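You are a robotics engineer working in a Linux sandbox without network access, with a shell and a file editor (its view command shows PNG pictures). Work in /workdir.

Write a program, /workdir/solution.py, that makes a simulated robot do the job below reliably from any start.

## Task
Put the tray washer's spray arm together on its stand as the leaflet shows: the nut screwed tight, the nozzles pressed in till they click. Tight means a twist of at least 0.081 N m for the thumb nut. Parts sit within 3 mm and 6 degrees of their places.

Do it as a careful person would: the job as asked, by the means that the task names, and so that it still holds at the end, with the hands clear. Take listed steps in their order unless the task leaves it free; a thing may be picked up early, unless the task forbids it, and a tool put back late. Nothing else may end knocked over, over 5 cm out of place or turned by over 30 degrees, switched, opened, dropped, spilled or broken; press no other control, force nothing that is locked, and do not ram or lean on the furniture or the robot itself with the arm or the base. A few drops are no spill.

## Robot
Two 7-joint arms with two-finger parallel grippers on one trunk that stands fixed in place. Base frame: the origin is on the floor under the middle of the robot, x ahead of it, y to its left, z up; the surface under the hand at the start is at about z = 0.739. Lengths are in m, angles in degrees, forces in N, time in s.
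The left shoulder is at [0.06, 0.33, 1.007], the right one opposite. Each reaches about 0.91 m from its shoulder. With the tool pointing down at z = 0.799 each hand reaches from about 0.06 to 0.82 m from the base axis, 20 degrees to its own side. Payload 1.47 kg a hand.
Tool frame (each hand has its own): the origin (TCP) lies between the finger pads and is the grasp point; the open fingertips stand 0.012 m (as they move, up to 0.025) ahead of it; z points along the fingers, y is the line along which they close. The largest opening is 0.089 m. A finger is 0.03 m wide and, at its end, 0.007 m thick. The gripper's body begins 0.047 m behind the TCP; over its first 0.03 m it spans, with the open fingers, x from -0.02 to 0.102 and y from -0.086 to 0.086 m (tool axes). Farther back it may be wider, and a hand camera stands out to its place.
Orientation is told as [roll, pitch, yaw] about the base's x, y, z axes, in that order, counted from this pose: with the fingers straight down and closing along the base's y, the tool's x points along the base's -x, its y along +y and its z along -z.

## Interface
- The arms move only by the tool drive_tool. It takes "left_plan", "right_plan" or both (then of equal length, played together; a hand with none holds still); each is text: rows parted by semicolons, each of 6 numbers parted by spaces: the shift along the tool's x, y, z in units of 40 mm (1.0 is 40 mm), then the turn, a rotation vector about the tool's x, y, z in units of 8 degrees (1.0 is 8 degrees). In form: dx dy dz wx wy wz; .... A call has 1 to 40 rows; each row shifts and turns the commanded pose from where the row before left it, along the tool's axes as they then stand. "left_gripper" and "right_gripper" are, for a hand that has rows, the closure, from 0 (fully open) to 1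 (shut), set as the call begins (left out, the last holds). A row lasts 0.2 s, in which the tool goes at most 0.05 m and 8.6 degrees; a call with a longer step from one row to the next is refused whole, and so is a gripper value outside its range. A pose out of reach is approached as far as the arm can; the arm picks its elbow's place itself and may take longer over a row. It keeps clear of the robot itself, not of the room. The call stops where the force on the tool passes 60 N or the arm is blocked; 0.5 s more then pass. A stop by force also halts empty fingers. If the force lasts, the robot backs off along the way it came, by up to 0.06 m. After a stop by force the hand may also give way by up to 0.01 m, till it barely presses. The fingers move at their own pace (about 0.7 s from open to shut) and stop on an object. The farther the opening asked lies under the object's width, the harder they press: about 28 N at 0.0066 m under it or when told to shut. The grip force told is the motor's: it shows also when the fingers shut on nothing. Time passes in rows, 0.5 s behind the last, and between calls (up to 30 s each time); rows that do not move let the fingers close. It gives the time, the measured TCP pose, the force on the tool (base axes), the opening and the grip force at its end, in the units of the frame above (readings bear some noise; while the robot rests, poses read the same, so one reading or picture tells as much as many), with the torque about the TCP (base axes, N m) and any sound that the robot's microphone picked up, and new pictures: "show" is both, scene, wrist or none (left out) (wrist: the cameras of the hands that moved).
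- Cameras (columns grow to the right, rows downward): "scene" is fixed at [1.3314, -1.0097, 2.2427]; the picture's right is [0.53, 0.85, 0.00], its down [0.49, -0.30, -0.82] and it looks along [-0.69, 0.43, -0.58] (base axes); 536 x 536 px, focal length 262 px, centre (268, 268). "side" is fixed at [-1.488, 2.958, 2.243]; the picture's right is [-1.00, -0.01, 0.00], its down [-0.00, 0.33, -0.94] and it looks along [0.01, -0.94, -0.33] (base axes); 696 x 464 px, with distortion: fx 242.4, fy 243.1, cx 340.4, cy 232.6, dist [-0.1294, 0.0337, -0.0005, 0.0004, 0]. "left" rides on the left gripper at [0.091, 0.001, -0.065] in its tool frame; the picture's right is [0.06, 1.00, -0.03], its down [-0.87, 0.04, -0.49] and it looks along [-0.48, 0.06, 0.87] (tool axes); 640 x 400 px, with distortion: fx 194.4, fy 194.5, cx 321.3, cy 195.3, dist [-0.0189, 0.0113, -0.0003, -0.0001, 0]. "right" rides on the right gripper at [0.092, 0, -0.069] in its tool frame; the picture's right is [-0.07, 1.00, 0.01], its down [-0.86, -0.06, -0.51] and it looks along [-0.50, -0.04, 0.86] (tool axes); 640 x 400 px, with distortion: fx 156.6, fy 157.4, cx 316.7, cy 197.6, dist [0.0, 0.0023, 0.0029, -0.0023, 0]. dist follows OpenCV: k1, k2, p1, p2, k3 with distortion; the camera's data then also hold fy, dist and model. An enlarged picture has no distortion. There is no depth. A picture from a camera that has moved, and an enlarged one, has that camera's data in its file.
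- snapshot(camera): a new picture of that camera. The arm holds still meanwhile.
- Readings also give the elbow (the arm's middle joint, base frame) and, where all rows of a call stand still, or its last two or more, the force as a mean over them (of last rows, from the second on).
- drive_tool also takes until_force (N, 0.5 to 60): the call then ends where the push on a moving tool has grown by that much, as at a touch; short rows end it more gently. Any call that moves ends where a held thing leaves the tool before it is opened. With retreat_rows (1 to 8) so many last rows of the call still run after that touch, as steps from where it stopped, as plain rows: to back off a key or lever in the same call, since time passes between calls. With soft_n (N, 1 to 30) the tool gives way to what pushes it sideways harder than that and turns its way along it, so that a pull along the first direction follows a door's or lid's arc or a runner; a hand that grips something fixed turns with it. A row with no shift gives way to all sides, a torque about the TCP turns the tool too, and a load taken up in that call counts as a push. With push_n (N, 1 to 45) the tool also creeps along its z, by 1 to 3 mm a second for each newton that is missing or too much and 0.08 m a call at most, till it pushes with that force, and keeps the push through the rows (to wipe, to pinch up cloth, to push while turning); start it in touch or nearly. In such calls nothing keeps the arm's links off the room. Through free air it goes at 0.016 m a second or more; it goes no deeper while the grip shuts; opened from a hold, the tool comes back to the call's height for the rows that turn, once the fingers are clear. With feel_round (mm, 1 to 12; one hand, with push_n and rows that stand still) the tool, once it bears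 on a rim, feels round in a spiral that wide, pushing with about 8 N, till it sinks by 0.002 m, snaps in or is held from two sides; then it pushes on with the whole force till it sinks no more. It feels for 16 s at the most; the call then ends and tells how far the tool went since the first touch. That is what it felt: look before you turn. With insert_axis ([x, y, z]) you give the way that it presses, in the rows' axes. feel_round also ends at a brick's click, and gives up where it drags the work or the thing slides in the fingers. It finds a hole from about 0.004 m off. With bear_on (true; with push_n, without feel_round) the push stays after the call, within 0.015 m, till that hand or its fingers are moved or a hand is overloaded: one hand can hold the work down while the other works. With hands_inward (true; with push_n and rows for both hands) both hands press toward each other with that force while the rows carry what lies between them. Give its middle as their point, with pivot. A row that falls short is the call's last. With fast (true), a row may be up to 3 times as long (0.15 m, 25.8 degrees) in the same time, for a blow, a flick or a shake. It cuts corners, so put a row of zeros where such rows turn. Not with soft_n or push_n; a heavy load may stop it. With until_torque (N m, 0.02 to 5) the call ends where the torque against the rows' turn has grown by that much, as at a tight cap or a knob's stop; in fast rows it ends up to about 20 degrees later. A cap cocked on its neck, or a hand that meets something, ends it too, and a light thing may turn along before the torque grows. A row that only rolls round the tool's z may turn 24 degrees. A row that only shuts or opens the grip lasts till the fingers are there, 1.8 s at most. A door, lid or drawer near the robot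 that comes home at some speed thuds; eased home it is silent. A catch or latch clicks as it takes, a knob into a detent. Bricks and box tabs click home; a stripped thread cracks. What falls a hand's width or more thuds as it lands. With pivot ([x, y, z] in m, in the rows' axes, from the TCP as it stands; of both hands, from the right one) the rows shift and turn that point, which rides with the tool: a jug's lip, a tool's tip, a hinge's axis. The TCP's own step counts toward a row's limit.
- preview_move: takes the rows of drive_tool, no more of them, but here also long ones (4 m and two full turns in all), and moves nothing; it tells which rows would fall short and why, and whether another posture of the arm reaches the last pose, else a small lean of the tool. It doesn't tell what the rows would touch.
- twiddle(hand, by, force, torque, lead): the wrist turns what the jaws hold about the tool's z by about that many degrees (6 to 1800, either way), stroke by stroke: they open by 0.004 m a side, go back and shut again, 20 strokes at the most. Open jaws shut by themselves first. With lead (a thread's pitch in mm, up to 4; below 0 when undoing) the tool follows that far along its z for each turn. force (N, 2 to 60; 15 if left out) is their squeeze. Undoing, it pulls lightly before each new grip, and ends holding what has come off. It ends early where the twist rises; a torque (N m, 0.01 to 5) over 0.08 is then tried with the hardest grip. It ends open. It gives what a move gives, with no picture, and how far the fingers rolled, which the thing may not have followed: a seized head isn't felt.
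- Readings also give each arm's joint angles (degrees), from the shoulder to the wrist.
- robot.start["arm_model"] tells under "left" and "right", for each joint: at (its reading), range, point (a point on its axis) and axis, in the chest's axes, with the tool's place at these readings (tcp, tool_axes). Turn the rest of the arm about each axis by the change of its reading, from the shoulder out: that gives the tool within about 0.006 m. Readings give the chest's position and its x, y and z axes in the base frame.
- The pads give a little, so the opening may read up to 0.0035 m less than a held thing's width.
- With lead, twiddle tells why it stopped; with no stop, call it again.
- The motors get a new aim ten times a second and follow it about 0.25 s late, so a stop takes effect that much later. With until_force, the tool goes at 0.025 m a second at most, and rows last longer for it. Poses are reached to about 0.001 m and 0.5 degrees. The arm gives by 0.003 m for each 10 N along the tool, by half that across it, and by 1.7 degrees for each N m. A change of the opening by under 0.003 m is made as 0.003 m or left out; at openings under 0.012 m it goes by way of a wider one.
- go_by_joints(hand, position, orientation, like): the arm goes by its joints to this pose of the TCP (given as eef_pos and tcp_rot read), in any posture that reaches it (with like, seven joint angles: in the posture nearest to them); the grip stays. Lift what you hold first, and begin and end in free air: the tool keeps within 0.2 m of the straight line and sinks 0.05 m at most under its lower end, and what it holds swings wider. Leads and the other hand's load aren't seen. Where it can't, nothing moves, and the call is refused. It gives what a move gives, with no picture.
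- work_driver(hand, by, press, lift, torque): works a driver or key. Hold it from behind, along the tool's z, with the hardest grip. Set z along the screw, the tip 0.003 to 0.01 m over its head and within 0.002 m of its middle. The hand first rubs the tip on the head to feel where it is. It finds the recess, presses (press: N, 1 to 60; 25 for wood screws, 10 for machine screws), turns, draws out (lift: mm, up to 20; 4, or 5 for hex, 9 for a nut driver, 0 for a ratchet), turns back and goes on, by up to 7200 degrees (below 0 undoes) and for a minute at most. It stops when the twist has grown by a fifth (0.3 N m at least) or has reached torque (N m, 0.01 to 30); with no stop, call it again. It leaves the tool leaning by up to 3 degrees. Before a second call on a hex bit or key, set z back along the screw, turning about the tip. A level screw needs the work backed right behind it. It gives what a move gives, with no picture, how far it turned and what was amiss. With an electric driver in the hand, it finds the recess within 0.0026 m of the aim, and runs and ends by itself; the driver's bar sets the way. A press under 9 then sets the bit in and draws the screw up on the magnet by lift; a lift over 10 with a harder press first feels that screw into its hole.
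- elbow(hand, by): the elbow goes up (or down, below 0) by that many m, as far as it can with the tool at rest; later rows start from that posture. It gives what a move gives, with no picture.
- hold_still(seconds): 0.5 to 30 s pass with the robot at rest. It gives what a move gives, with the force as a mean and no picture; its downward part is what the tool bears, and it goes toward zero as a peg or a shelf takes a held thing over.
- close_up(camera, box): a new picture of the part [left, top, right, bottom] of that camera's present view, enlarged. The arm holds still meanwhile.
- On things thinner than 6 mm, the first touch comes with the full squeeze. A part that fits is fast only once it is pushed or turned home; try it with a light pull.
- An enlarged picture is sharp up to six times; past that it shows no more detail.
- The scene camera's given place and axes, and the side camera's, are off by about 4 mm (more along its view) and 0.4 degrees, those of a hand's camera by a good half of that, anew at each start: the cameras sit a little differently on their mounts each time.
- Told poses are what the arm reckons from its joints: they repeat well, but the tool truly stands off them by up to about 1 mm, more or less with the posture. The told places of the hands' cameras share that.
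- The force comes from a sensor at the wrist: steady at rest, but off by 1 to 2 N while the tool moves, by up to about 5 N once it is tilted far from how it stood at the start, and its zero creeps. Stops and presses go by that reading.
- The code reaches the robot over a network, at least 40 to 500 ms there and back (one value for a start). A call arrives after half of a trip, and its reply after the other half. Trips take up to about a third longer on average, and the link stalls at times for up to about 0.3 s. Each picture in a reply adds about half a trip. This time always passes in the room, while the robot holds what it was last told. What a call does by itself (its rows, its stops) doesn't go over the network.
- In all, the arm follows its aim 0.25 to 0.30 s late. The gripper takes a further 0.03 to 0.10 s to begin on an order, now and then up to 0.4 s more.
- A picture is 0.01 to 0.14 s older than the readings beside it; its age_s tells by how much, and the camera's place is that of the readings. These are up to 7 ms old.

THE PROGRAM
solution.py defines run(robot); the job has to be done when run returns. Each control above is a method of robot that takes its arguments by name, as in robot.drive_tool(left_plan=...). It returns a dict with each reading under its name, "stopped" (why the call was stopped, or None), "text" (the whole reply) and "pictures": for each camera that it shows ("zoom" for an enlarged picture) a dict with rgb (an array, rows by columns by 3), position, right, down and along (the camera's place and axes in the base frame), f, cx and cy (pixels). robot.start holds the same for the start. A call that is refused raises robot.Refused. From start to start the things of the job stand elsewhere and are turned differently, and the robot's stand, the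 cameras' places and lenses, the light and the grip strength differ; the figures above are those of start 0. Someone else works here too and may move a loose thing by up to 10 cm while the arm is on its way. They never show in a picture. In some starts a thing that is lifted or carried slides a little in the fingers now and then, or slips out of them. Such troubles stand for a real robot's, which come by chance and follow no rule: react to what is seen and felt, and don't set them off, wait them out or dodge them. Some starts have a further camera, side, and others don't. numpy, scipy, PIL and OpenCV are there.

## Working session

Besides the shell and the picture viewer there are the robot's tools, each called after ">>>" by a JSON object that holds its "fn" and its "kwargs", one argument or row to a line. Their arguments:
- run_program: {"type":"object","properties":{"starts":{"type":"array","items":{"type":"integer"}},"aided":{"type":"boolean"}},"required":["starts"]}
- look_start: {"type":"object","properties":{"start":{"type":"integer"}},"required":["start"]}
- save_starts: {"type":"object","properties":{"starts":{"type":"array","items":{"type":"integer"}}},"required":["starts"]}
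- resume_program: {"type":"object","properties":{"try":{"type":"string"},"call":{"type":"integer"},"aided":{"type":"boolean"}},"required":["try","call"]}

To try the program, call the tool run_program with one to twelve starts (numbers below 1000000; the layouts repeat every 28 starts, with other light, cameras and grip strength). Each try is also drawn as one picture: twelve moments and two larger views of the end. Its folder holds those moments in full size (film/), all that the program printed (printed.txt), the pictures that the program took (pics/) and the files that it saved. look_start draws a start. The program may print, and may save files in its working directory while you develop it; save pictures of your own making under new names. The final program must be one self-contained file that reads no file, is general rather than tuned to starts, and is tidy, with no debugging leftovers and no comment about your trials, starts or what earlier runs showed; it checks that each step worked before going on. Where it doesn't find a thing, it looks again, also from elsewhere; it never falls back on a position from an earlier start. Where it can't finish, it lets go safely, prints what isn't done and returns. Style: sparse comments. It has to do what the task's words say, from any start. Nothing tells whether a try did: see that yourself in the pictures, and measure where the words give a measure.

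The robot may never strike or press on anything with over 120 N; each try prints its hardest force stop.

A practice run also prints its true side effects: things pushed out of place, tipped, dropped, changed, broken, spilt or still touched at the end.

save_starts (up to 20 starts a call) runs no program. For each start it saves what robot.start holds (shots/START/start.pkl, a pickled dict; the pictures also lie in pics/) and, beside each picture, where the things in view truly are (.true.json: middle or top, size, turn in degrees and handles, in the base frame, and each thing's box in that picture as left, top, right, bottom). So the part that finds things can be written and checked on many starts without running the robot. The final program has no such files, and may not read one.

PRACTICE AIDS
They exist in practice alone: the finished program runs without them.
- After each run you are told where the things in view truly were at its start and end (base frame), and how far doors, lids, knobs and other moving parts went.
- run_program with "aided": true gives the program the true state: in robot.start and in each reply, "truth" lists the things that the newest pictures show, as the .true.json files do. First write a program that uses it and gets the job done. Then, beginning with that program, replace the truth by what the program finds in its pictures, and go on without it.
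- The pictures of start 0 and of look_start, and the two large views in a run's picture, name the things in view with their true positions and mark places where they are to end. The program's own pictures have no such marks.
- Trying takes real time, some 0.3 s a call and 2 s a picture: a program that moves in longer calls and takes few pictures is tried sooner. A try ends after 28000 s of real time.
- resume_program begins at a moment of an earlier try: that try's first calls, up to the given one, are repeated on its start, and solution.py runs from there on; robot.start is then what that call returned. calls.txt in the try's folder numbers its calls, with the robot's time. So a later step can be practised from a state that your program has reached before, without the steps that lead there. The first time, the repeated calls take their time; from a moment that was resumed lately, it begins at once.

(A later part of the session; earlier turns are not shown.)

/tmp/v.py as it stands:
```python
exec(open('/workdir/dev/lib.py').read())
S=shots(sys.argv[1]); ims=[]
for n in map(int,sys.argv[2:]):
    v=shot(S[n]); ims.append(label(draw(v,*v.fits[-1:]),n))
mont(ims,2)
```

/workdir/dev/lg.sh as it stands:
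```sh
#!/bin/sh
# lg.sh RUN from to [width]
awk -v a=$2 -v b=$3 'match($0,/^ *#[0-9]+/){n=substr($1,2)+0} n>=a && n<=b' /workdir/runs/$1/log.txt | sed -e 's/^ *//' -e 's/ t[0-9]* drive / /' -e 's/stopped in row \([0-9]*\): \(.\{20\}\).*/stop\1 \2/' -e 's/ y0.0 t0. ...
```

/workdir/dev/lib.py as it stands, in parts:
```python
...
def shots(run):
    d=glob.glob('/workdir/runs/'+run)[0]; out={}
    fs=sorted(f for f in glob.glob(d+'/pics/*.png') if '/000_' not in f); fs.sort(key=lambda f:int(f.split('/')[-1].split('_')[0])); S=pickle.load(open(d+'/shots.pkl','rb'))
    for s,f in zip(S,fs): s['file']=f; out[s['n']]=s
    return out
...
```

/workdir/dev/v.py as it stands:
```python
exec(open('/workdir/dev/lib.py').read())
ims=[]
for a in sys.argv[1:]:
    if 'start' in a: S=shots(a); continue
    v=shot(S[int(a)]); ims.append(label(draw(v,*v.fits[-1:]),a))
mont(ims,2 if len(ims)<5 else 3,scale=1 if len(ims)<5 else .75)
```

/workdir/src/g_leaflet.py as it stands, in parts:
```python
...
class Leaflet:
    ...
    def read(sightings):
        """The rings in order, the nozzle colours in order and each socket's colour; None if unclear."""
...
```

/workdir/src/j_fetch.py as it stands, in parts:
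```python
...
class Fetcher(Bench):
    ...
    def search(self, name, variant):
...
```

>>> {"fn": "run_program", "kwargs": {
  "starts": [84,85,87,88,92,94,95,98,100,101,102,106],
  "aided": true
}}

```text
start 84: the program ran to its end; ended at 632 s after 504 calls; force stops 1, the hardest at 628 N; side effects: wj nozzle holder on the floor; wj nozzle0 on the floor; wj nozzle2 on the floor; wj soak was pushed out of place; picture: runs/053_start84/film.png
truly, at the start (base frame, m): spindle stand middle [0.709, 0.075, 0.787], turned -90.0 degrees; black bearing ring middle [0.878, 0.375, 0.744], turned -89.0 degrees; yellow bearing ring middle [0.766, 0.298, 0.744], turned -95.0 degrees; spray arm middle [0.523, 0.222, 0.749], turned -81.0 degrees; red nozzle middle [0.557, -0.27, 0.759], turned 68.0 degrees; blue nozzle middle [0.545, -0.172, 0.759], turned 56.0 degrees; blue nozzle middle [0.604, -0.215, 0.759], turned 38.0 degrees; blue nozzle middle [0.598, -0.166, 0.759], turned 164.0 degrees; blue nozzle middle [0.551, -0.221, 0.759], turned -100.0 degrees; red nozzle middle [0.61, -0.263, 0.759], turned -74.0 degrees; thumb nut middle [0.75, -0.086, 0.747], turned -99.0 degrees; nozzle holder middle [0.578, -0.218, 0.748], turned -83.0 degrees
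truly, at the end (base frame, m): spindle stand middle [0.709, 0.075, 0.787], turned -90.0 degrees; black bearing ring middle [0.709, 0.075, 0.787], turned -56.0 degrees; yellow bearing ring middle [0.709, 0.075, 0.816], turned -110.0 degrees; spray arm middle [0.708, 0.075, 0.802], turned 141.0 degrees; blue nozzle middle [0.745, 0.045, 0.815], turned 93.0 degrees; blue nozzle middle [0.672, 0.104, 0.814], turned -161.0 degrees; blue nozzle middle [0.781, 0.015, 0.814], turned -36.0 degrees; red nozzle middle [0.526, -0.391, 0.748], turned 58.0 degrees; thumb nut middle [0.709, 0.075, 0.83], turned -99.0 degrees
#384 the blue nozzle has left the fingers
#433 the fingers missed the blue nozzle
#502 the blue nozzle was not found
Stopped: the blue nozzle was not found. Not done: pressing in a blue nozzle, pressing in a red nozzle, pressing in a red nozzle, trying the nut once more.

start 85: the program ran to its end; ended at 1219 s after 913 calls; force stops 0; side effects: none; picture: runs/053_start85/film.png
truly, at the start (base frame, m): spindle stand middle [0.679, 0.051, 0.789], turned -88.0 degrees; black bearing ring middle [0.766, -0.118, 0.744], turned -79.0 degrees; yellow bearing ring middle [0.688, 0.319, 0.744], turned -59.0 degrees; spray arm middle [0.469, 0.272, 0.749], turned -106.0 degrees; red nozzle middle [0.52, -0.231, 0.76], turned 129.0 degrees; blue nozzle middle [0.583, -0.314, 0.76], turned -155.0 degrees; blue nozzle middle [0.551, -0.272, 0.76], turned -169.0 degrees; blue nozzle middle [0.565, -0.198, 0.76], turned -172.0 degrees; blue nozzle middle [0.596, -0.239, 0.76], turned -105.0 degrees; red nozzle middle [0.627, -0.28, 0.76], turned 37.0 degrees; thumb nut middle [0.664, 0.199, 0.747], turned -65.0 degrees; nozzle holder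 middle [0.574, -0.256, 0.748], turned -53.0 degrees
truly, at the end (base frame, m): spindle stand middle [0.679, 0.051, 0.789], turned -88.0 degrees; black bearing ring middle [0.679, 0.05, 0.789], turned -141.0 degrees; yellow bearing ring middle [0.679, 0.05, 0.82], turned -147.0 degrees; spray arm middle [0.679, 0.05, 0.805], turned 72.0 degrees; red nozzle middle [0.725, 0.192, 0.817], turned -78.0 degrees; blue nozzle middle [0.695, 0.097, 0.817], turned 123.0 degrees; blue nozzle middle [0.71, 0.145, 0.817], turned -80.0 degrees; blue nozzle middle [0.664, 0.003, 0.817], turned 146.0 degrees; blue nozzle middle [0.649, -0.044, 0.818], turned -62.0 degrees; red nozzle middle [0.634, -0.092, 0.817], turned 38.0 degrees; thumb nut middle [0.679, 0.051, 0.834], turned 171.0 degrees
#256 a blue nozzle did not click
#296 a blue nozzle did not click
#451 the blue nozzle has left the fingers
#610 the red nozzle has left the fingers
#748 the red nozzle has left the fingers
The spray arm is assembled.

start 87: the program ran to its end; ended at 791 s after 601 calls; force stops 0; side effects: none; picture: runs/053_start87/film.png
truly, at the start (base frame, m): spindle stand middle [0.717, -0.049, 0.788], turned -69.0 degrees; black bearing ring middle [0.705, 0.153, 0.744], turned -84.0 degrees; yellow bearing ring middle [0.71, -0.235, 0.744], turned -61.0 degrees; spray arm middle [0.483, 0.135, 0.748], turned -89.0 degrees; red nozzle middle [0.588, -0.198, 0.759], turned 164.0 degrees; blue nozzle middle [0.557, -0.264, 0.759], turned 73.0 degrees; blue nozzle middle [0.607, -0.244, 0.759], turned 131.0 degrees; blue nozzle middle [0.569, -0.151, 0.759], turned -171.0 degrees; blue nozzle middle [0.519, -0.171, 0.759], turned 24.0 degrees; red nozzle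 middle [0.538, -0.218, 0.759], turned 72.0 degrees; thumb nut middle [0.684, 0.241, 0.746], turned -61.0 degrees; nozzle holder middle [0.563, -0.208, 0.747], turned -68.0 degrees
truly, at the end (base frame, m): spindle stand middle [0.717, -0.049, 0.788], turned -69.0 degrees; black bearing ring middle [0.717, -0.049, 0.787], turned -117.0 degrees; yellow bearing ring middle [0.718, -0.049, 0.817], turned -5.0 degrees; spray arm middle [0.717, -0.05, 0.802], turned 129.0 degrees; red nozzle middle [0.625, 0.062, 0.815], turned -96.0 degrees; blue nozzle middle [0.687, -0.012, 0.815], turned 80.0 degrees; blue nozzle middle [0.748, -0.087, 0.815], turned -22.0 degrees; blue nozzle middle [0.656, 0.025, 0.815], turned -160.0 degrees; blue nozzle middle [0.779, -0.124, 0.815], turned 79.0 degrees; red nozzle middle [0.809, -0.161, 0.815], turned 112.0 degrees; thumb nut middle [0.717, -0.049, 0.831], turned 36.0 degrees
#53 the left hand does not reach its place
#65 the black ring has to be gripped anew
The spray arm is assembled.

start 88: the program ran to its end; ended at 612 s after 472 calls; force stops 0; side effects: none; picture: runs/053_start88/film.png
truly, at the start (base frame, m): spindle stand middle [0.652, 0.0, 0.796], turned 81.0 degrees; yellow bearing ring middle [0.652, -0.304, 0.753], turned 35.0 degrees; black bearing ring middle [0.558, -0.26, 0.753], turned 81.0 degrees; spray arm middle [0.794, -0.283, 0.758], turned 84.0 degrees; red nozzle middle [0.678, 0.218, 0.768], turned 4.0 degrees; blue nozzle middle [0.744, 0.25, 0.768], turned 114.0 degrees; blue nozzle middle [0.693, 0.266, 0.768], turned 19.0 degrees; blue nozzle middle [0.664, 0.171, 0.768], turned 126.0 degrees; blue nozzle middle [0.73, 0.203, 0.768], turned -21.0 degrees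; red nozzle middle [0.715, 0.155, 0.768], turned -90.0 degrees; thumb nut middle [0.566, 0.128, 0.755], turned 98.0 degrees; leaflet middle [0.405, 0.083, 0.883], turned 84.0 degrees; descaling basin middle [0.522, 0.48, 0.79], turned 82.0 degrees; nozzle holder middle [0.704, 0.211, 0.756], turned 73.0 degrees
truly, at the end (base frame, m): spindle stand middle [0.651, 0.003, 0.796], turned 79.0 degrees; yellow bearing ring middle [0.651, 0.003, 0.796], turned 59.0 degrees; black bearing ring middle [0.651, 0.003, 0.826], turned 90.0 degrees; spray arm middle [0.651, 0.002, 0.811], turned 33.0 degrees; red nozzle middle [0.771, 0.08, 0.824], turned -38.0 degrees; blue nozzle middle [0.691, 0.028, 0.824], turned 132.0 degrees; blue nozzle middle [0.571, -0.049, 0.823], turned -21.0 degrees; blue nozzle middle [0.731, 0.054, 0.824], turned 95.0 degrees; blue nozzle middle [0.611, -0.023, 0.824], turned -60.0 degrees; red nozzle middle [0.53, -0.075, 0.824], turned -87.0 degrees; thumb nut middle [0.651, 0.003, 0.839], turned -98.0 degrees; descaling basin middle [0.522, 0.48, 0.79], turned 82.0 degrees; citric acid box middle [0.345, -0.497, 0.772], turned 119.0 degrees
The spray arm is assembled.

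start 92: the program ran to its end; ended at 715 s after 521 calls; force stops 0; side effects: none; picture: runs/053_start92/film.png
truly, at the start (base frame, m): spindle stand middle [0.642, 0.012, 0.798], turned 91.0 degrees; yellow bearing ring middle [0.594, -0.153, 0.753], turned 108.0 degrees; black bearing ring middle [0.628, -0.383, 0.753], turned 75.0 degrees; spray arm middle [0.845, -0.172, 0.757], turned 102.0 degrees; red nozzle middle [0.704, 0.278, 0.768], turned 59.0 degrees; blue nozzle middle [0.75, 0.247, 0.768], turned -37.0 degrees; blue nozzle middle [0.675, 0.235, 0.768], turned -133.0 degrees; blue nozzle middle [0.693, 0.161, 0.768], turned 59.0 degrees; blue nozzle middle [0.647, 0.192, 0.768], turned 57.0 degrees; red nozzle middle [0.721, 0.204, 0.768], turned -19.0 degrees; thumb nut middle [0.599, 0.24, 0.755], turned 65.0 degrees; leaflet middle [0.417, 0.089, 0.87], turned 79.0 degrees; descaling basin middle [0.409, 0.462, 0.792], turned 134.0 degrees; nozzle holder middle [0.698, 0.219, 0.756], turned 56.0 degrees
truly, at the end (base frame, m): spindle stand middle [0.642, 0.012, 0.798], turned 91.0 degrees; yellow bearing ring middle [0.642, 0.012, 0.797], turned 124.0 degrees; black bearing ring middle [0.642, 0.012, 0.828], turned 102.0 degrees; spray arm middle [0.642, 0.011, 0.813], turned 40.0 degrees; red nozzle middle [0.756, 0.107, 0.826], turned 83.0 degrees; blue nozzle middle [0.604, -0.02, 0.826], turned -40.0 degrees; blue nozzle middle [0.718, 0.075, 0.826], turned -139.0 degrees; blue nozzle middle [0.68, 0.043, 0.826], turned 36.0 degrees; blue nozzle middle [0.566, -0.052, 0.826], turned 54.0 degrees; red nozzle middle [0.528, -0.084, 0.826], turned -23.0 degrees; thumb nut middle [0.642, 0.012, 0.842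], turned 160.0 degrees; descaling basin middle [0.409, 0.462, 0.792], turned 134.0 degrees; citric acid box middle [0.29, -0.413, 0.772], turned 97.0 degrees
The spray arm is assembled.

start 94: the program ran to its end; ended at 526 s after 428 calls; force stops 0; side effects: none; picture: runs/053_start94/film.png
truly, at the start (base frame, m): spindle stand middle [0.629, -0.024, 0.785], turned 76.0 degrees; yellow bearing ring middle [0.673, -0.18, 0.743], turned 94.0 degrees; black bearing ring middle [0.639, -0.285, 0.743], turned 79.0 degrees; spray arm middle [0.825, -0.151, 0.747], turned 86.0 degrees; red nozzle middle [0.702, 0.174, 0.757], turned -174.0 degrees; blue nozzle middle [0.753, 0.224, 0.757], turned -126.0 degrees; blue nozzle middle [0.701, 0.223, 0.757], turned 92.0 degrees; blue nozzle middle [0.704, 0.126, 0.757], turned 27.0 degrees; blue nozzle middle [0.754, 0.176, 0.757], turned -55.0 degrees; red nozzle middle [0.756, 0.127, 0.757], turned 63.0 degrees; thumb nut middle [0.566, 0.1, 0.745], turned 116.0 degrees; leaflet middle [0.429, -0.118, 0.868], turned 93.0 degrees; descaling basin middle [0.337, 0.392, 0.779], turned 129.0 degrees; citric acid box middle [0.382, -0.435, 0.801], turned 46.0 degrees; nozzle holder middle [0.728, 0.175, 0.746], turned 92.0 degrees
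truly, at the end (base frame, m): spindle stand middle [0.629, -0.025, 0.785], turned 76.0 degrees; yellow bearing ring middle [0.629, -0.025, 0.785], turned 107.0 degrees; black bearing ring middle [0.629, -0.025, 0.814], turned 107.0 degrees; spray arm middle [0.629, -0.025, 0.799], turned 90.0 degrees; red nozzle middle [0.629, -0.165, 0.812], turned -130.0 degrees; blue nozzle middle [0.629, 0.022, 0.811], turned -142.0 degrees; blue nozzle middle [0.629, -0.072, 0.812], turned 94.0 degrees; blue nozzle middle [0.629, 0.068, 0.812], turned -65.0 degrees; blue nozzle middle [0.629, -0.118, 0.812], turned -39.0 degrees; red nozzle middle [0.63, 0.115, 0.812], turned 3.0 degrees; thumb nut middle [0.629, -0.025, 0.827], turned 169.0 degrees; citric acid box middle [0.382, -0.435, 0.801], turned 46.0 degrees; descaling basin middle [0.337, 0.392, 0.779], turned 129.0 degrees
The spray arm is assembled.

start 95: the program ran to its end; ended at 909 s after 626 calls; force stops 0; side effects: none; picture: runs/053_start95/film.png
truly, at the start (base frame, m): spindle stand middle [0.618, -0.047, 0.795], turned 91.0 degrees; yellow bearing ring middle [0.596, -0.472, 0.753], turned 104.0 degrees; black bearing ring middle [0.644, -0.233, 0.753], turned 50.0 degrees; spray arm middle [0.739, -0.311, 0.757], turned 92.0 degrees; red nozzle middle [0.679, 0.149, 0.767], turned -85.0 degrees; blue nozzle middle [0.728, 0.134, 0.767], turned -9.0 degrees; blue nozzle middle [0.706, 0.241, 0.767], turned 74.0 degrees; blue nozzle middle [0.692, 0.195, 0.767], turned -115.0 degrees; blue nozzle middle [0.742, 0.18, 0.767], turned -179.0 degrees; red nozzle middle [0.755, 0.226, 0.767], turned 74.0 degrees; thumb nut middle [0.556, 0.126, 0.755], turned 50.0 degrees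; leaflet middle [0.408, -0.038, 0.873], turned 89.0 degrees; descaling basin middle [0.42, 0.371, 0.789], turned 68.0 degrees
truly, at the end (base frame, m): spindle stand middle [0.618, -0.047, 0.795], turned 91.0 degrees; yellow bearing ring middle [0.618, -0.047, 0.794], turned 152.0 degrees; black bearing ring middle [0.618, -0.047, 0.823], turned 65.0 degrees; spray arm middle [0.618, -0.047, 0.809], turned -118.0 degrees; red nozzle middle [0.552, -0.169, 0.821], turned -112.0 degrees; blue nozzle middle [0.64, -0.006, 0.821], turned -23.0 degrees; blue nozzle middle [0.596, -0.088, 0.821], turned 61.0 degrees; blue nozzle middle [0.574, -0.128, 0.821], turned -144.0 degrees; blue nozzle middle [0.662, 0.034, 0.821], turned 152.0 degrees; red nozzle middle [0.683, 0.075, 0.821], turned -30.0 degrees; thumb nut middle [0.618, -0.047, 0.836], turned -26.0 degrees; citric acid box middle [0.345, -0.588, 0.772], turned 56.0 degrees; descaling basin middle [0.42, 0.371, 0.789], turned 68.0 degrees
#367 the blue nozzle has left the fingers
The spray arm is assembled.

start 98: the program ran to its end; ended at 741 s after 549 calls; force stops 0; side effects: none; picture: runs/053_start98/film.png
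truly, at the start (base frame, m): spindle stand middle [0.619, -0.113, 0.784], turned 93.0 degrees; yellow bearing ring middle [0.496, -0.321, 0.739], turned 87.0 degrees; black bearing ring middle [0.598, -0.401, 0.739], turned 60.0 degrees; spray arm middle [0.881, -0.298, 0.744], turned 99.0 degrees; red nozzle middle [0.702, 0.14, 0.755], turned 0.0 degrees; blue nozzle middle [0.775, 0.123, 0.755], turned 81.0 degrees; blue nozzle middle [0.677, 0.184, 0.755], turned -167.0 degrees; blue nozzle middle [0.728, 0.096, 0.755], turned 55.0 degrees; blue nozzle middle [0.724, 0.211, 0.755], turned -123.0 degrees; red nozzle middle [0.75, 0.167, 0.755], turned 156.0 degrees; thumb nut middle [0.583, 0.003, 0.742], turned 93.0 degrees; leaflet middle [0.392, -0.055, 0.858], turned 99.0 degrees
truly, at the end (base frame, m): spindle stand middle [0.619, -0.113, 0.784], turned 93.0 degrees; yellow bearing ring middle [0.619, -0.113, 0.783], turned 105.0 degrees; black bearing ring middle [0.619, -0.114, 0.813], turned 98.0 degrees; spray arm middle [0.62, -0.114, 0.799], turned 76.0 degrees; red nozzle middle [0.584, -0.255, 0.812], turned 61.0 degrees; blue nozzle middle [0.643, -0.019, 0.811], turned 6.0 degrees; blue nozzle middle [0.608, -0.161, 0.811], turned 165.0 degrees; blue nozzle middle [0.596, -0.208, 0.811], turned -35.0 degrees; blue nozzle middle [0.631, -0.066, 0.811], turned -170.0 degrees; red nozzle middle [0.655, 0.028, 0.811], turned 81.0 degrees; thumb nut middle [0.619, -0.113, 0.828], turned 132.0 degrees; citric acid box middle [0.379, -0.62, 0.761], turned 101.0 degrees
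#73 the bar could not be drawn nearer
The spray arm is assembled.

start 100: the program ran to its end; ended at 1104 s after 794 calls; force stops 0; side effects: none; picture: runs/053_start100/film.png
truly, at the start (base frame, m): spindle stand middle [0.739, 0.03, 0.786], turned -93.0 degrees; yellow bearing ring middle [0.753, 0.309, 0.742], turned -105.0 degrees; black bearing ring middle [0.699, -0.26, 0.742], turned -118.0 degrees; spray arm middle [0.537, 0.162, 0.746], turned -111.0 degrees; red nozzle middle [0.597, -0.266, 0.757], turned -162.0 degrees; blue nozzle middle [0.598, -0.152, 0.757], turned 179.0 degrees; blue nozzle middle [0.621, -0.222, 0.757], turned -14.0 degrees; blue nozzle middle [0.645, -0.178, 0.757], turned 152.0 degrees; blue nozzle middle [0.55, -0.24, 0.757], turned 115.0 degrees; red nozzle middle [0.574, -0.196, 0.757], turned -78.0 degrees; thumb nut middle [0.77, 0.238, 0.744], turned -89.0 degrees; nozzle holder middle [0.597, -0.209, 0.745], turned -119.0 degrees
truly, at the end (base frame, m): spindle stand middle [0.739, 0.03, 0.786], turned -93.0 degrees; yellow bearing ring middle [0.739, 0.03, 0.785], turned -43.0 degrees; black bearing ring middle [0.739, 0.03, 0.815], turned -123.0 degrees; spray arm middle [0.738, 0.03, 0.8], turned -57.0 degrees; red nozzle middle [0.818, -0.091, 0.813], turned -112.0 degrees; blue nozzle middle [0.765, -0.01, 0.813], turned -101.0 degrees; blue nozzle middle [0.685, 0.11, 0.813], turned -57.0 degrees; blue nozzle middle [0.792, -0.051, 0.813], turned 110.0 degrees; blue nozzle middle [0.712, 0.07, 0.813], turned 82.0 degrees; red nozzle middle [0.659, 0.15, 0.813], turned -103.0 degrees; thumb nut middle [0.739, 0.03, 0.829], turned -129.0 degrees
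#65 the bar has left the fingers
#548 a red nozzle did not click
#567 no hand can take the red nozzle
The spray arm is assembled.

start 101: the program ran to its end; ended at 1065 s after 738 calls; force stops 0; side effects: none; picture: runs/053_start101/film.png
truly, at the start (base frame, m): spindle stand middle [0.683, 0.024, 0.792], turned 102.0 degrees; yellow bearing ring middle [0.704, -0.18, 0.749], turned 50.0 degrees; black bearing ring middle [0.65, -0.341, 0.749], turned 78.0 degrees; spray arm middle [0.875, -0.198, 0.754], turned 124.0 degrees; red nozzle middle [0.708, 0.271, 0.764], turned 176.0 degrees; blue nozzle middle [0.745, 0.239, 0.764], turned -17.0 degrees; blue nozzle middle [0.637, 0.264, 0.764], turned 64.0 degrees; blue nozzle middle [0.671, 0.303, 0.764], turned -142.0 degrees; blue nozzle middle [0.673, 0.232, 0.764], turned 69.0 degrees; red nozzle middle [0.71, 0.2, 0.764], turned -121.0 degrees; thumb nut middle [0.599, 0.186, 0.752], turned 78.0 degrees; leaflet middle [0.445, -0.016, 0.875], turned 87.0 degrees; descaling basin middle [0.355, 0.478, 0.788], turned 71.0 degrees
truly, at the end (base frame, m): spindle stand middle [0.682, 0.024, 0.792], turned 102.0 degrees; yellow bearing ring middle [0.682, 0.024, 0.792], turned 77.0 degrees; black bearing ring middle [0.682, 0.024, 0.821], turned 109.0 degrees; spray arm middle [0.682, 0.024, 0.806], turned -133.0 degrees; red nozzle middle [0.586, -0.08, 0.818], turned -136.0 degrees; blue nozzle middle [0.65, -0.011, 0.818], turned -104.0 degrees; blue nozzle middle [0.714, 0.058, 0.818], turned -21.0 degrees; blue nozzle middle [0.618, -0.045, 0.818], turned 131.0 degrees; blue nozzle middle [0.745, 0.092, 0.818], turned 118.0 degrees; red nozzle middle [0.777,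 0.127, 0.818], turned -89.0 degrees; thumb nut middle [0.682, 0.024, 0.834], turned 17.0 degrees; citric acid box middle [0.484, -0.547, 0.789], turned 48.0 degrees; descaling basin middle [0.355, 0.478, 0.788], turned 71.0 degrees
#624 a red nozzle did not click
#674 a red nozzle did not click
The spray arm is assembled.

start 102: the program ran to its end; ended at 814 s after 625 calls; force stops 0; side effects: none; picture: runs/053_start102/film.png
truly, at the start (base frame, m): spindle stand middle [0.574, 0.046, 0.787], turned 73.0 degrees; yellow bearing ring middle [0.691, -0.186, 0.744], turned 66.0 degrees; black bearing ring middle [0.528, 0.21, 0.744], turned 122.0 degrees; spray arm middle [0.802, -0.108, 0.748], turned 77.0 degrees; red nozzle middle [0.67, 0.274, 0.759], turned -28.0 degrees; blue nozzle middle [0.699, 0.234, 0.759], turned 134.0 degrees; blue nozzle middle [0.627, 0.243, 0.759], turned 78.0 degrees; blue nozzle middle [0.641, 0.314, 0.759], turned 122.0 degrees; blue nozzle middle [0.656, 0.202, 0.759], turned -176.0 degrees; red nozzle middle [0.598, 0.283, 0.759], turned -8.0 degrees; thumb nut middle [0.69, -0.312, 0.746], turned 91.0 degrees; leaflet middle [0.319, 0.011, 0.861], turned 93.0 degrees; nozzle holder middle [0.649, 0.258, 0.747], turned 126.0 degrees; descaling basin middle [0.403, 0.517, 0.779], turned 66.0 degrees
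truly, at the end (base frame, m): spindle stand middle [0.574, 0.046, 0.787], turned 73.0 degrees; yellow bearing ring middle [0.574, 0.046, 0.787], turned 98.0 degrees; black bearing ring middle [0.574, 0.046, 0.816], turned 109.0 degrees; spray arm middle [0.574, 0.046, 0.802], turned 141.0 degrees; red nozzle middle [0.685, -0.045, 0.814], turned -53.0 degrees; blue nozzle middle [0.537, 0.076, 0.814], turned 140.0 degrees; blue nozzle middle [0.5, 0.107, 0.814], turned 94.0 degrees; blue nozzle middle [0.648, -0.014, 0.814], turned 126.0 degrees; blue nozzle middle [0.611, 0.016, 0.814], turned -174.0 degrees; red nozzle middle [0.464, 0.137, 0.814], turned -115.0 degrees; thumb nut middle [0.574, 0.046, 0.83], turned -74.0 degrees; descaling basin middle [0.403, 0.517, 0.779], turned 66.0 degrees; citric acid box middle [0.275, -0.428, 0.765], turned 67.0 degrees
The spray arm is assembled.

start 106: the program ran to its end; ended at 762 s after 547 calls; force stops 0; side effects: none; picture: runs/053_start106/film.png
truly, at the start (base frame, m): spindle stand middle [0.583, -0.082, 0.788], turned 82.0 degrees; yellow bearing ring middle [0.624, -0.33, 0.744], turned 68.0 degrees; black bearing ring middle [0.522, -0.29, 0.744], turned 111.0 degrees; spray arm middle [0.828, -0.227, 0.749], turned 91.0 degrees; red nozzle middle [0.655, 0.133, 0.759], turned 3.0 degrees; blue nozzle middle [0.687, 0.067, 0.759], turned -17.0 degrees; blue nozzle middle [0.673, 0.18, 0.759], turned 7.0 degrees; blue nozzle middle [0.705, 0.113, 0.759], turned -108.0 degrees; blue nozzle middle [0.724, 0.16, 0.759], turned 133.0 degrees; red nozzle middle [0.637, 0.086, 0.759], turned -116.0 degrees; thumb nut middle [0.566, 0.126, 0.747], turned 98.0 degrees; leaflet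 middle [0.381, 0.069, 0.864], turned 80.0 degrees; nozzle holder middle [0.68, 0.123, 0.748], turned 69.0 degrees; descaling basin middle [0.358, 0.401, 0.785], turned 124.0 degrees; citric acid box middle [0.318, -0.451, 0.764], turned 60.0 degrees
truly, at the end (base frame, m): spindle stand middle [0.584, -0.083, 0.788], turned 82.0 degrees; yellow bearing ring middle [0.584, -0.083, 0.788], turned 31.0 degrees; black bearing ring middle [0.583, -0.083, 0.818], turned 54.0 degrees; spray arm middle [0.584, -0.083, 0.803], turned 49.0 degrees; red nozzle middle [0.68, 0.026, 0.816], turned -9.0 degrees; blue nozzle middle [0.52, -0.156, 0.816], turned -147.0 degrees; blue nozzle middle [0.648, -0.011, 0.816], turned -20.0 degrees; blue nozzle middle [0.552, -0.12, 0.816], turned 47.0 degrees; blue nozzle middle [0.616, -0.047, 0.816], turned 178.0 degrees; red nozzle middle [0.488, -0.192, 0.816], turned 66.0 degrees; thumb nut middle [0.584, -0.083, 0.832], turned -7.0 degrees; descaling basin middle [0.358, 0.401, 0.785], turned 124.0 degrees; citric acid box middle [0.318, -0.451, 0.764], turned 60.0 degrees
#298 the blue nozzle missed its socket
The spray arm is assembled.
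```

```bash
cd /workdir; sh dev/lg.sh 053_start84 378 385 170; echo ...; sh dev/lg.sh 053_start84 410 434 170
```

```text
#378 close_up r
fit <blue [603.9 -214.4 758.5] err[-0.1 0.6 -0.5] tt0> q0.58 
fit <blue [603.9 -214.4 758.5] err[-0.1 0.6 -0.5] tt0> q0.58 
= confirm <blue [603.9 -214.4 758.5] err[-0.1 0.6 -0.5] tt0> 
> close_on right <blue [603.9 -214.4 758.5] err[-0.1 0.6 -0.5] tt0> ([603.9 -214.8 786.2] y-90 l-10)
#379 r  p[603 -215.1 816.4] r[0 10 -90] F[0.1 -0.6 0] w31.8 T0.03 
#380 r until_force=6 p[604.4 -214.5 786.1] r[0 10 -90] F[0.5 -0.6 0] w31.8 T0.03 
#381 r gripper=1 p[604.4 -214.5 786.1] r[0 10 -90] F[0.3 -0.8 0.3] w17.8 T0.03 
#382 r  p[604.2 -214.8 840.8] r[-0 10 -90] F[-0.2 -0.7 -0.3] w17.8 T0.0 
= fetch right 
> present right ((0, <blue [635.1 133.8 813.8] y140.9 t0.0>)) .
> check_grip right
#383 close_up r
fit <blue [604.4 -215.3 812.1] y89.9 t0.1 err[-0.6 -0.3 -1.9] tt0> q0.53 
fit <blue [604.4 -215.2 812.4] y89.9 t0.2 err[-0.6 -0.2 -1.6] tt0> q0.52 
#384 t464 go_by r  p[603.6 -214.8 891.2] r[0 10 -90] F[0.1 -0.2 0] w0.0 T0.02 stopped: the held thing left the tool; the commanded pose is now the measured one
!! present Trouble('the blue nozzle has left the fingers')
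> back_off 
> press_in blue 95.4 True
> find_bar 
> go_and_look [0.7093 0.0735 0.8352]
#385 l gripper=0.494 p[520.2 550.6 1119.6] r[0 -0 -155] F[0.2 -0.3 -0.1] w44.8 T0.0 
...
#410 t500 go_by r  p[500.6 -229.8 1150] r[0 -10 -180] F[0.3 -0.3 0] w88.8 T0.01 
#411 snapshot r
#412 t502 go_by r  p[500.4 -229.9 1149.7] r[-0 -10 120] F[0.5 -0.2 0.4] w88.8 T0.03 
#413 snapshot r
= survey (10) 
> take_stock (10) . (blue)
> uncover 
> plan_bar_turn <bar [709.4 72.7 801.5] y140.9 t0.0 err[1.4 -2.3 -0.5] tt0>
> examine <blue [641 -263 758.5] err[-3 1 -0.5] tt1>
> go_and_look [0.641 -0.263 0.7715] ()
#414 t505 go_by l  p[519.8 549.5 1121] r[0 -0 -155] F[0.7 0 -0.2] w88.8 T-0.01 
#415 t507 go_by r  p[641.3 -262.7 856.4] r[0 -0 100] F[0.6 -0.8 0.3] w88.8 T0.03 
= go_and_look right 
#416 close_up r
> go_and_look [0.641 -0.263 0.7715] ([0.6606 -0.35 0.9264])
#417 t508 go_by r  p[641.4 -262.6 906.1] r[0 0 100] F[0.2 -0.1 0] w88.8 T0.02 
#418 t510 go_by r  p[641.5 -262.7 906.3] r[0 0 -160] F[0.2 -0.8 0.3] w88.8 T0.01 
#419 t511 go_by r  p[641.2 -262.9 856.4] r[0 -0 -160] F[0.2 0 0.6] w88.8 T0.02 
= go_and_look right 
#420 close_up r
fit <blue [648.6 -296.1 757.9] y-0.0 t1.2 err[-0.4 -0.1 -1.1] tt1> q0.41 
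fit <blue [648.6 -296.2 757.9] y-0.0 t1.3 err[-0.4 -0.2 -1.1] tt1> q0.39 
fit <blue [646.8 -297.3 759.2] y-0.0 t175.1 err[-2.2 -1.3 0.2] tt1> q0.35 
fit <blue [648.6 -296.2 762.6] y-0.1 t174.5 err[-0.4 -0.2 3.6] tt1> q0.33 
= examine <blue [648.6 -296.1 757.9] err[-0.4 -0.1 -1.1] tt1> (cpu 3)
> uncover 
> plan_bar_turn <bar [709.4 72.7 801.5] y140.9 t0.0 err[1.4 -2.3 -0.5] tt0>
> take <blue [648.6 -296.1 757.9] err[-0.4 -0.1 -1.1] tt1> right ([648.4 -295.7 786] y-60 l12)
#421 r gripper=0.64 p[641 -262.9 856.5] r[0 0 -160] F[0.3 0 0.1] w31.4 T0.01 
#422 t519 go_by r  p[648.3 -296 841.4] r[-0 -12 -60] F[0 -0.4 0.3] w31.4 T0.0 
> confirm right <blue [648.6 -296.1 757.9] err[-0.4 -0.1 -1.1] tt1>
#423 close_up r
fit <blue [650.7 -295.5 757.9] err[0.7 0.5 -1.1] tt0> q0.58 
fit <blue [650.7 -295.5 757.9] err[0.7 0.5 -1.1] tt0> q0.58 
= confirm <blue [650.7 -295.5 757.9] err[0.7 0.5 -1.1] tt0> 
> close_on right <blue [650.7 -295.5 757.9] err[0.7 0.5 -1.1] tt0> ([650.5 -295.1 786] y-60 l12)
#424 r  p[650.4 -295 815.1] r[0 -12 -60] F[-0.2 0.1 0.4] w31.4 T0.01 
#425 r until_force=6 p[650.9 -294.8 785.4] r[0 -12 -60] F[0.1 -0.3 0.2] w31.4 T0.01 
#426 r gripper=1 p[655.8 -287.3 795.1] r[-1 -10 -60] F[-0.1 1.2 1.7] w0.0 T-0.02 heard: thud | | stop1 the force on the too
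#427 r gripper=0.64 p[652.7 -287.9 787.7] r[-1 -11 -60] F[0.6 -0.3 0.2] w31.8 T0.0 heard: thud, thud, thud, thud | 
#428 r  p[655.1 -288.6 849] r[2 -12 -61] F[0.9 -0.6 0.2] w31.8 T0.0 
> examine <blue [650.7 -295.5 757.9] err[0.7 0.5 -1.1] tt0>
> go_and_look [0.6507 -0.2955 0.7709] ()
#429 r gripper=0.494 p[655.4 -288.4 849.4] r[2 -12 -61] F[0.4 -0.2 0.7] w44.8 T0.01 
#430 t529 go_by r  p[650.4 -295.4 855.9] r[0 -0 -60] F[0.1 -0.5 0.7] w44.8 T0.01 
= go_and_look right 
#431 close_up r
> go_and_look [0.6507 -0.2955 0.7709] ([0.6031 -0.2201 0.9258])
#432 t532 go_by r  p[650.6 -295.4 855.7] r[0 -0 -140] F[0.1 -0.2 0.1] w44.8 T0.01 
= go_and_look right 
#433 close_up r
!! close_on Trouble('the fingers missed the blue nozzle')
> back_off 
> press_in blue 95.4 True
> find_bar 
> go_and_look [0.7094 0.0727 0.8352]
#434 t533 go_by r  p[650.3 -295.5 905.9] r[0 -0 -140] F[0.5 -0.6 0.2] w44.8 T0.02 
```

```bash
cd /workdir && python3 dev/v.py 053_start84 378 416 420 423; python3 - <<'E'
exec(open('/workdir/dev/lib.py').read())
S=shots('053_start84')
for n in sorted(S):
    if 376<n<434:
        T=S[n]['truth']; h=T.get('nozzle holder',[{}])[0]
        print(n,h.get('centre'),h.get('yaw'),h.get('tilt'),[(k[0],t['centre'],t['tilt']) for k in('blue nozzle','red nozzle') for t in T.get(k,[]) if t['centre'][2]<.79]) if h else 0
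E
```

```text
378 [0.578, -0.218, 0.748] -83.0 0 [('b', [0.604, -0.215, 0.759], 0), ('r', [0.557, -0.27, 0.759], 0), ('r', [0.61, -0.263, 0.759], 0)]
383 [0.578, -0.218, 0.748] -83.0 0 [('r', [0.557, -0.27, 0.759], 0), ('r', [0.61, -0.263, 0.759], 0)]
388 [0.604, -0.249, 0.748] -102.0 0 [('b', [0.638, -0.262, 0.759], 0), ('r', [0.611, -0.216, 0.765], 90), ('r', [0.619, -0.303, 0.759], 0)]
389 [0.604, -0.249, 0.748] -102.0 0 [('b', [0.638, -0.262, 0.759], 0), ('r', [0.611, -0.216, 0.765], 90), ('r', [0.619, -0.303, 0.759], 0)]
391 [0.604, -0.249, 0.748] -102.0 0 [('b', [0.638, -0.262, 0.759], 1), ('r', [0.611, -0.216, 0.765], 90), ('r', [0.619, -0.303, 0.759], 0)]
393 [0.605, -0.249, 0.748] -102.0 0 [('b', [0.639, -0.262, 0.759], 1), ('r', [0.612, -0.217, 0.765], 90), ('r', [0.62, -0.303, 0.759], 0)]
406 [0.609, -0.25, 0.748] -102.0 0 [('b', [0.643, -0.264, 0.759], 1), ('r', [0.617, -0.221, 0.765], 90), ('r', [0.624, -0.302, 0.759], 0)]
408 [0.609, -0.25, 0.748] -102.0 0 [('b', [0.643, -0.264, 0.759], 0), ('r', [0.618, -0.221, 0.765], 90), ('r', [0.624, -0.303, 0.759], 0)]
409 [0.609, -0.25, 0.748] -102.0 0 [('b', [0.643, -0.263, 0.759], 0), ('r', [0.618, -0.221, 0.765], 90), ('r', [0.624, -0.303, 0.759], 0)]
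411 [0.61, -0.25, 0.748] -102.0 0 [('b', [0.644, -0.264, 0.759], 0), ('r', [0.619, -0.222, 0.765], 90), ('r', [0.626, -0.303, 0.759], 0)]
413 [0.611, -0.251, 0.748] -102.0 0 [('b', [0.644, -0.264, 0.759], 1), ('r', [0.62, -0.223, 0.765], 90), ('r', [0.627, -0.303, 0.759], 0)]
416 [0.616, -0.274, 0.748] -114.0 0 [('b', [0.647, -0.295, 0.759], 1), ('r', [0.641, -0.255, 0.765], 90), ('r', [0.62, -0.329, 0.759], 0)]
420 [0.617, -0.275, 0.748] -114.0 0 [('b', [0.649, -0.296, 0.759], 1), ('r', [0.642, -0.256, 0.765], 90), ('r', [0.621, -0.33, 0.759], 0)]
423 [0.62, -0.276, 0.748] -114.0 0 [('b', [0.65, -0.296, 0.759], 0), ('r', [0.644, -0.257, 0.765], 90), ('r', [0.624, -0.33, 0.759], 0)]
```

View /workdir/pics/a.png

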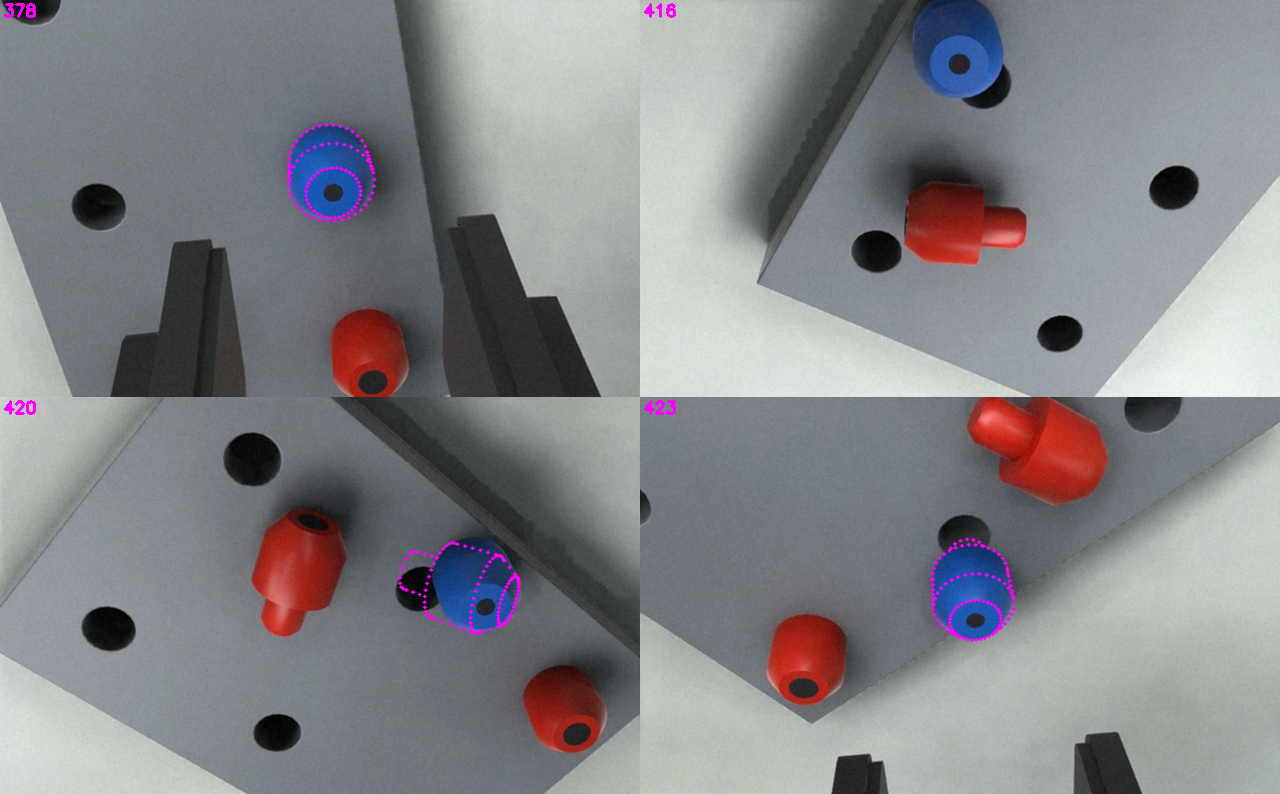

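```bash
cd /workdir; cat dev/drop.py | head -30; python3 - <<'E'
import glob,re
for f in sorted(glob.glob('/workdir/runs/0[2-9]*/log.txt')):
    run=f.split('/')[-2]
    if run[:3] in('034','035','036','040','041','042','043','044','045','047','048','049','050'): continue
    L=open(f).read().split('\n')
    for i,l in enumerate(L):
        if 'has left the fingers' in l and '!!' in l:
            calls=[x.strip() for x in L[:i] if re.match(r'\s*#\d+ t',x)]
            g=[x for x in calls if 'gripper=1 ' in x][-1]; c=calls[-1]
            P=lambda x:[float(v) for v in re.search(r' p\[(.*?)\]',x).group(1).split()]
            ex=[x.strip() for x in L[i:] if x.strip().startswith(('= examine','= confirm'))][:1]
            print(run,l.split('the ')[1][:10],c.split()[2],'d',[round(a-b) for a,b in zip(P(c),P(g))],'at',[round(v) for v in P(c)],'->',ex[0][10:52] if ex else '')
E
```

```text
# dev: injected drops
_rng = np.random.default_rng(int(_time.time() * 1e3) % 2 ** 31); _dropped = []
_close = Fetcher.close_on
def _dropping(self, hand, part, pose):
    _close(self, hand, part, pose)
    if part.upright and len(_dropped) < 4 and _rng.random() < {'nozzle': .35, 'bar': .1}.get(part.kind, .2) and len(self.mounted) not in _dropped:
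        _dropped.append(len(self.mounted)); p, R = hand.pose
        hand.drive(hand.rows(between((p, R), (p + at_height(_rng.normal(0, .006, 3), 0), turn(heading(_rng.uniform(0, 360)), 8) @ R), .02, 8)))
        held = hand.held; hand.grip(hand.opening + .006); hand.grip(0); hand.held = held; hand.check_load()
Fetcher.close_on = _dropping
027_start3 bar has le drive d [0, 0, 56] at [482, 134, 823] -> <bar [492 135.6 745.4] y93.8 t0.0 err[-1 0
033_start27 blue nozzl drive d [1, -1, 41] at [622, -155, 836] -> 
037_start21 yellow rin go_by d [-91, 384, 120] at [597, 64, 880] -> <yellow [659.4 6 739.1] y0.0 t0.0>
037_start22 yellow rin go_by d [-40, 246, 145] at [583, -84, 910] -> <yellow [671.2 -214.8 743.6] y0.0 t0.0>
046_start72 blue nozzl drive d [0, 0, 52] at [597, -150, 836] -> <blue [550.1 -239.9 755.8] y0.0 t0.0 err[0
053_start100 bar has le drive d [0, 0, 40] at [537, 162, 806] -> <bar [621.1 201.1 745.8] y68.7 t0.0 err[0.
053_start84 blue nozzl go_by d [-1, 0, 105] at [604, -215, 891] -> <blue [648.6 -296.1 757.9] y0.0 t0.0 err[-
053_start85 blue nozzl go_by d [53, 86, 158] at [604, -185, 945] -> <blue [754.8 -40.7 749.3] y-4.9 t90.0 err[
053_start85 red nozzle go_by d [67, 72, 110] at [586, -159, 895] -> <red [626.9 -281.1 759.9] y0.0 t0.0 err[-0
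053_start85 red nozzle go_by d [40, 103, 64] at [512, 28, 835] -> <red [457.2 135.4 749.3] y25.4 t90.0 err[0
053_start95 blue nozzl drive d [0, 1, 45] at [742, 182, 837] -> <blue [740.9 181 766.7] y0.0 t0.0 err[-1.1
```

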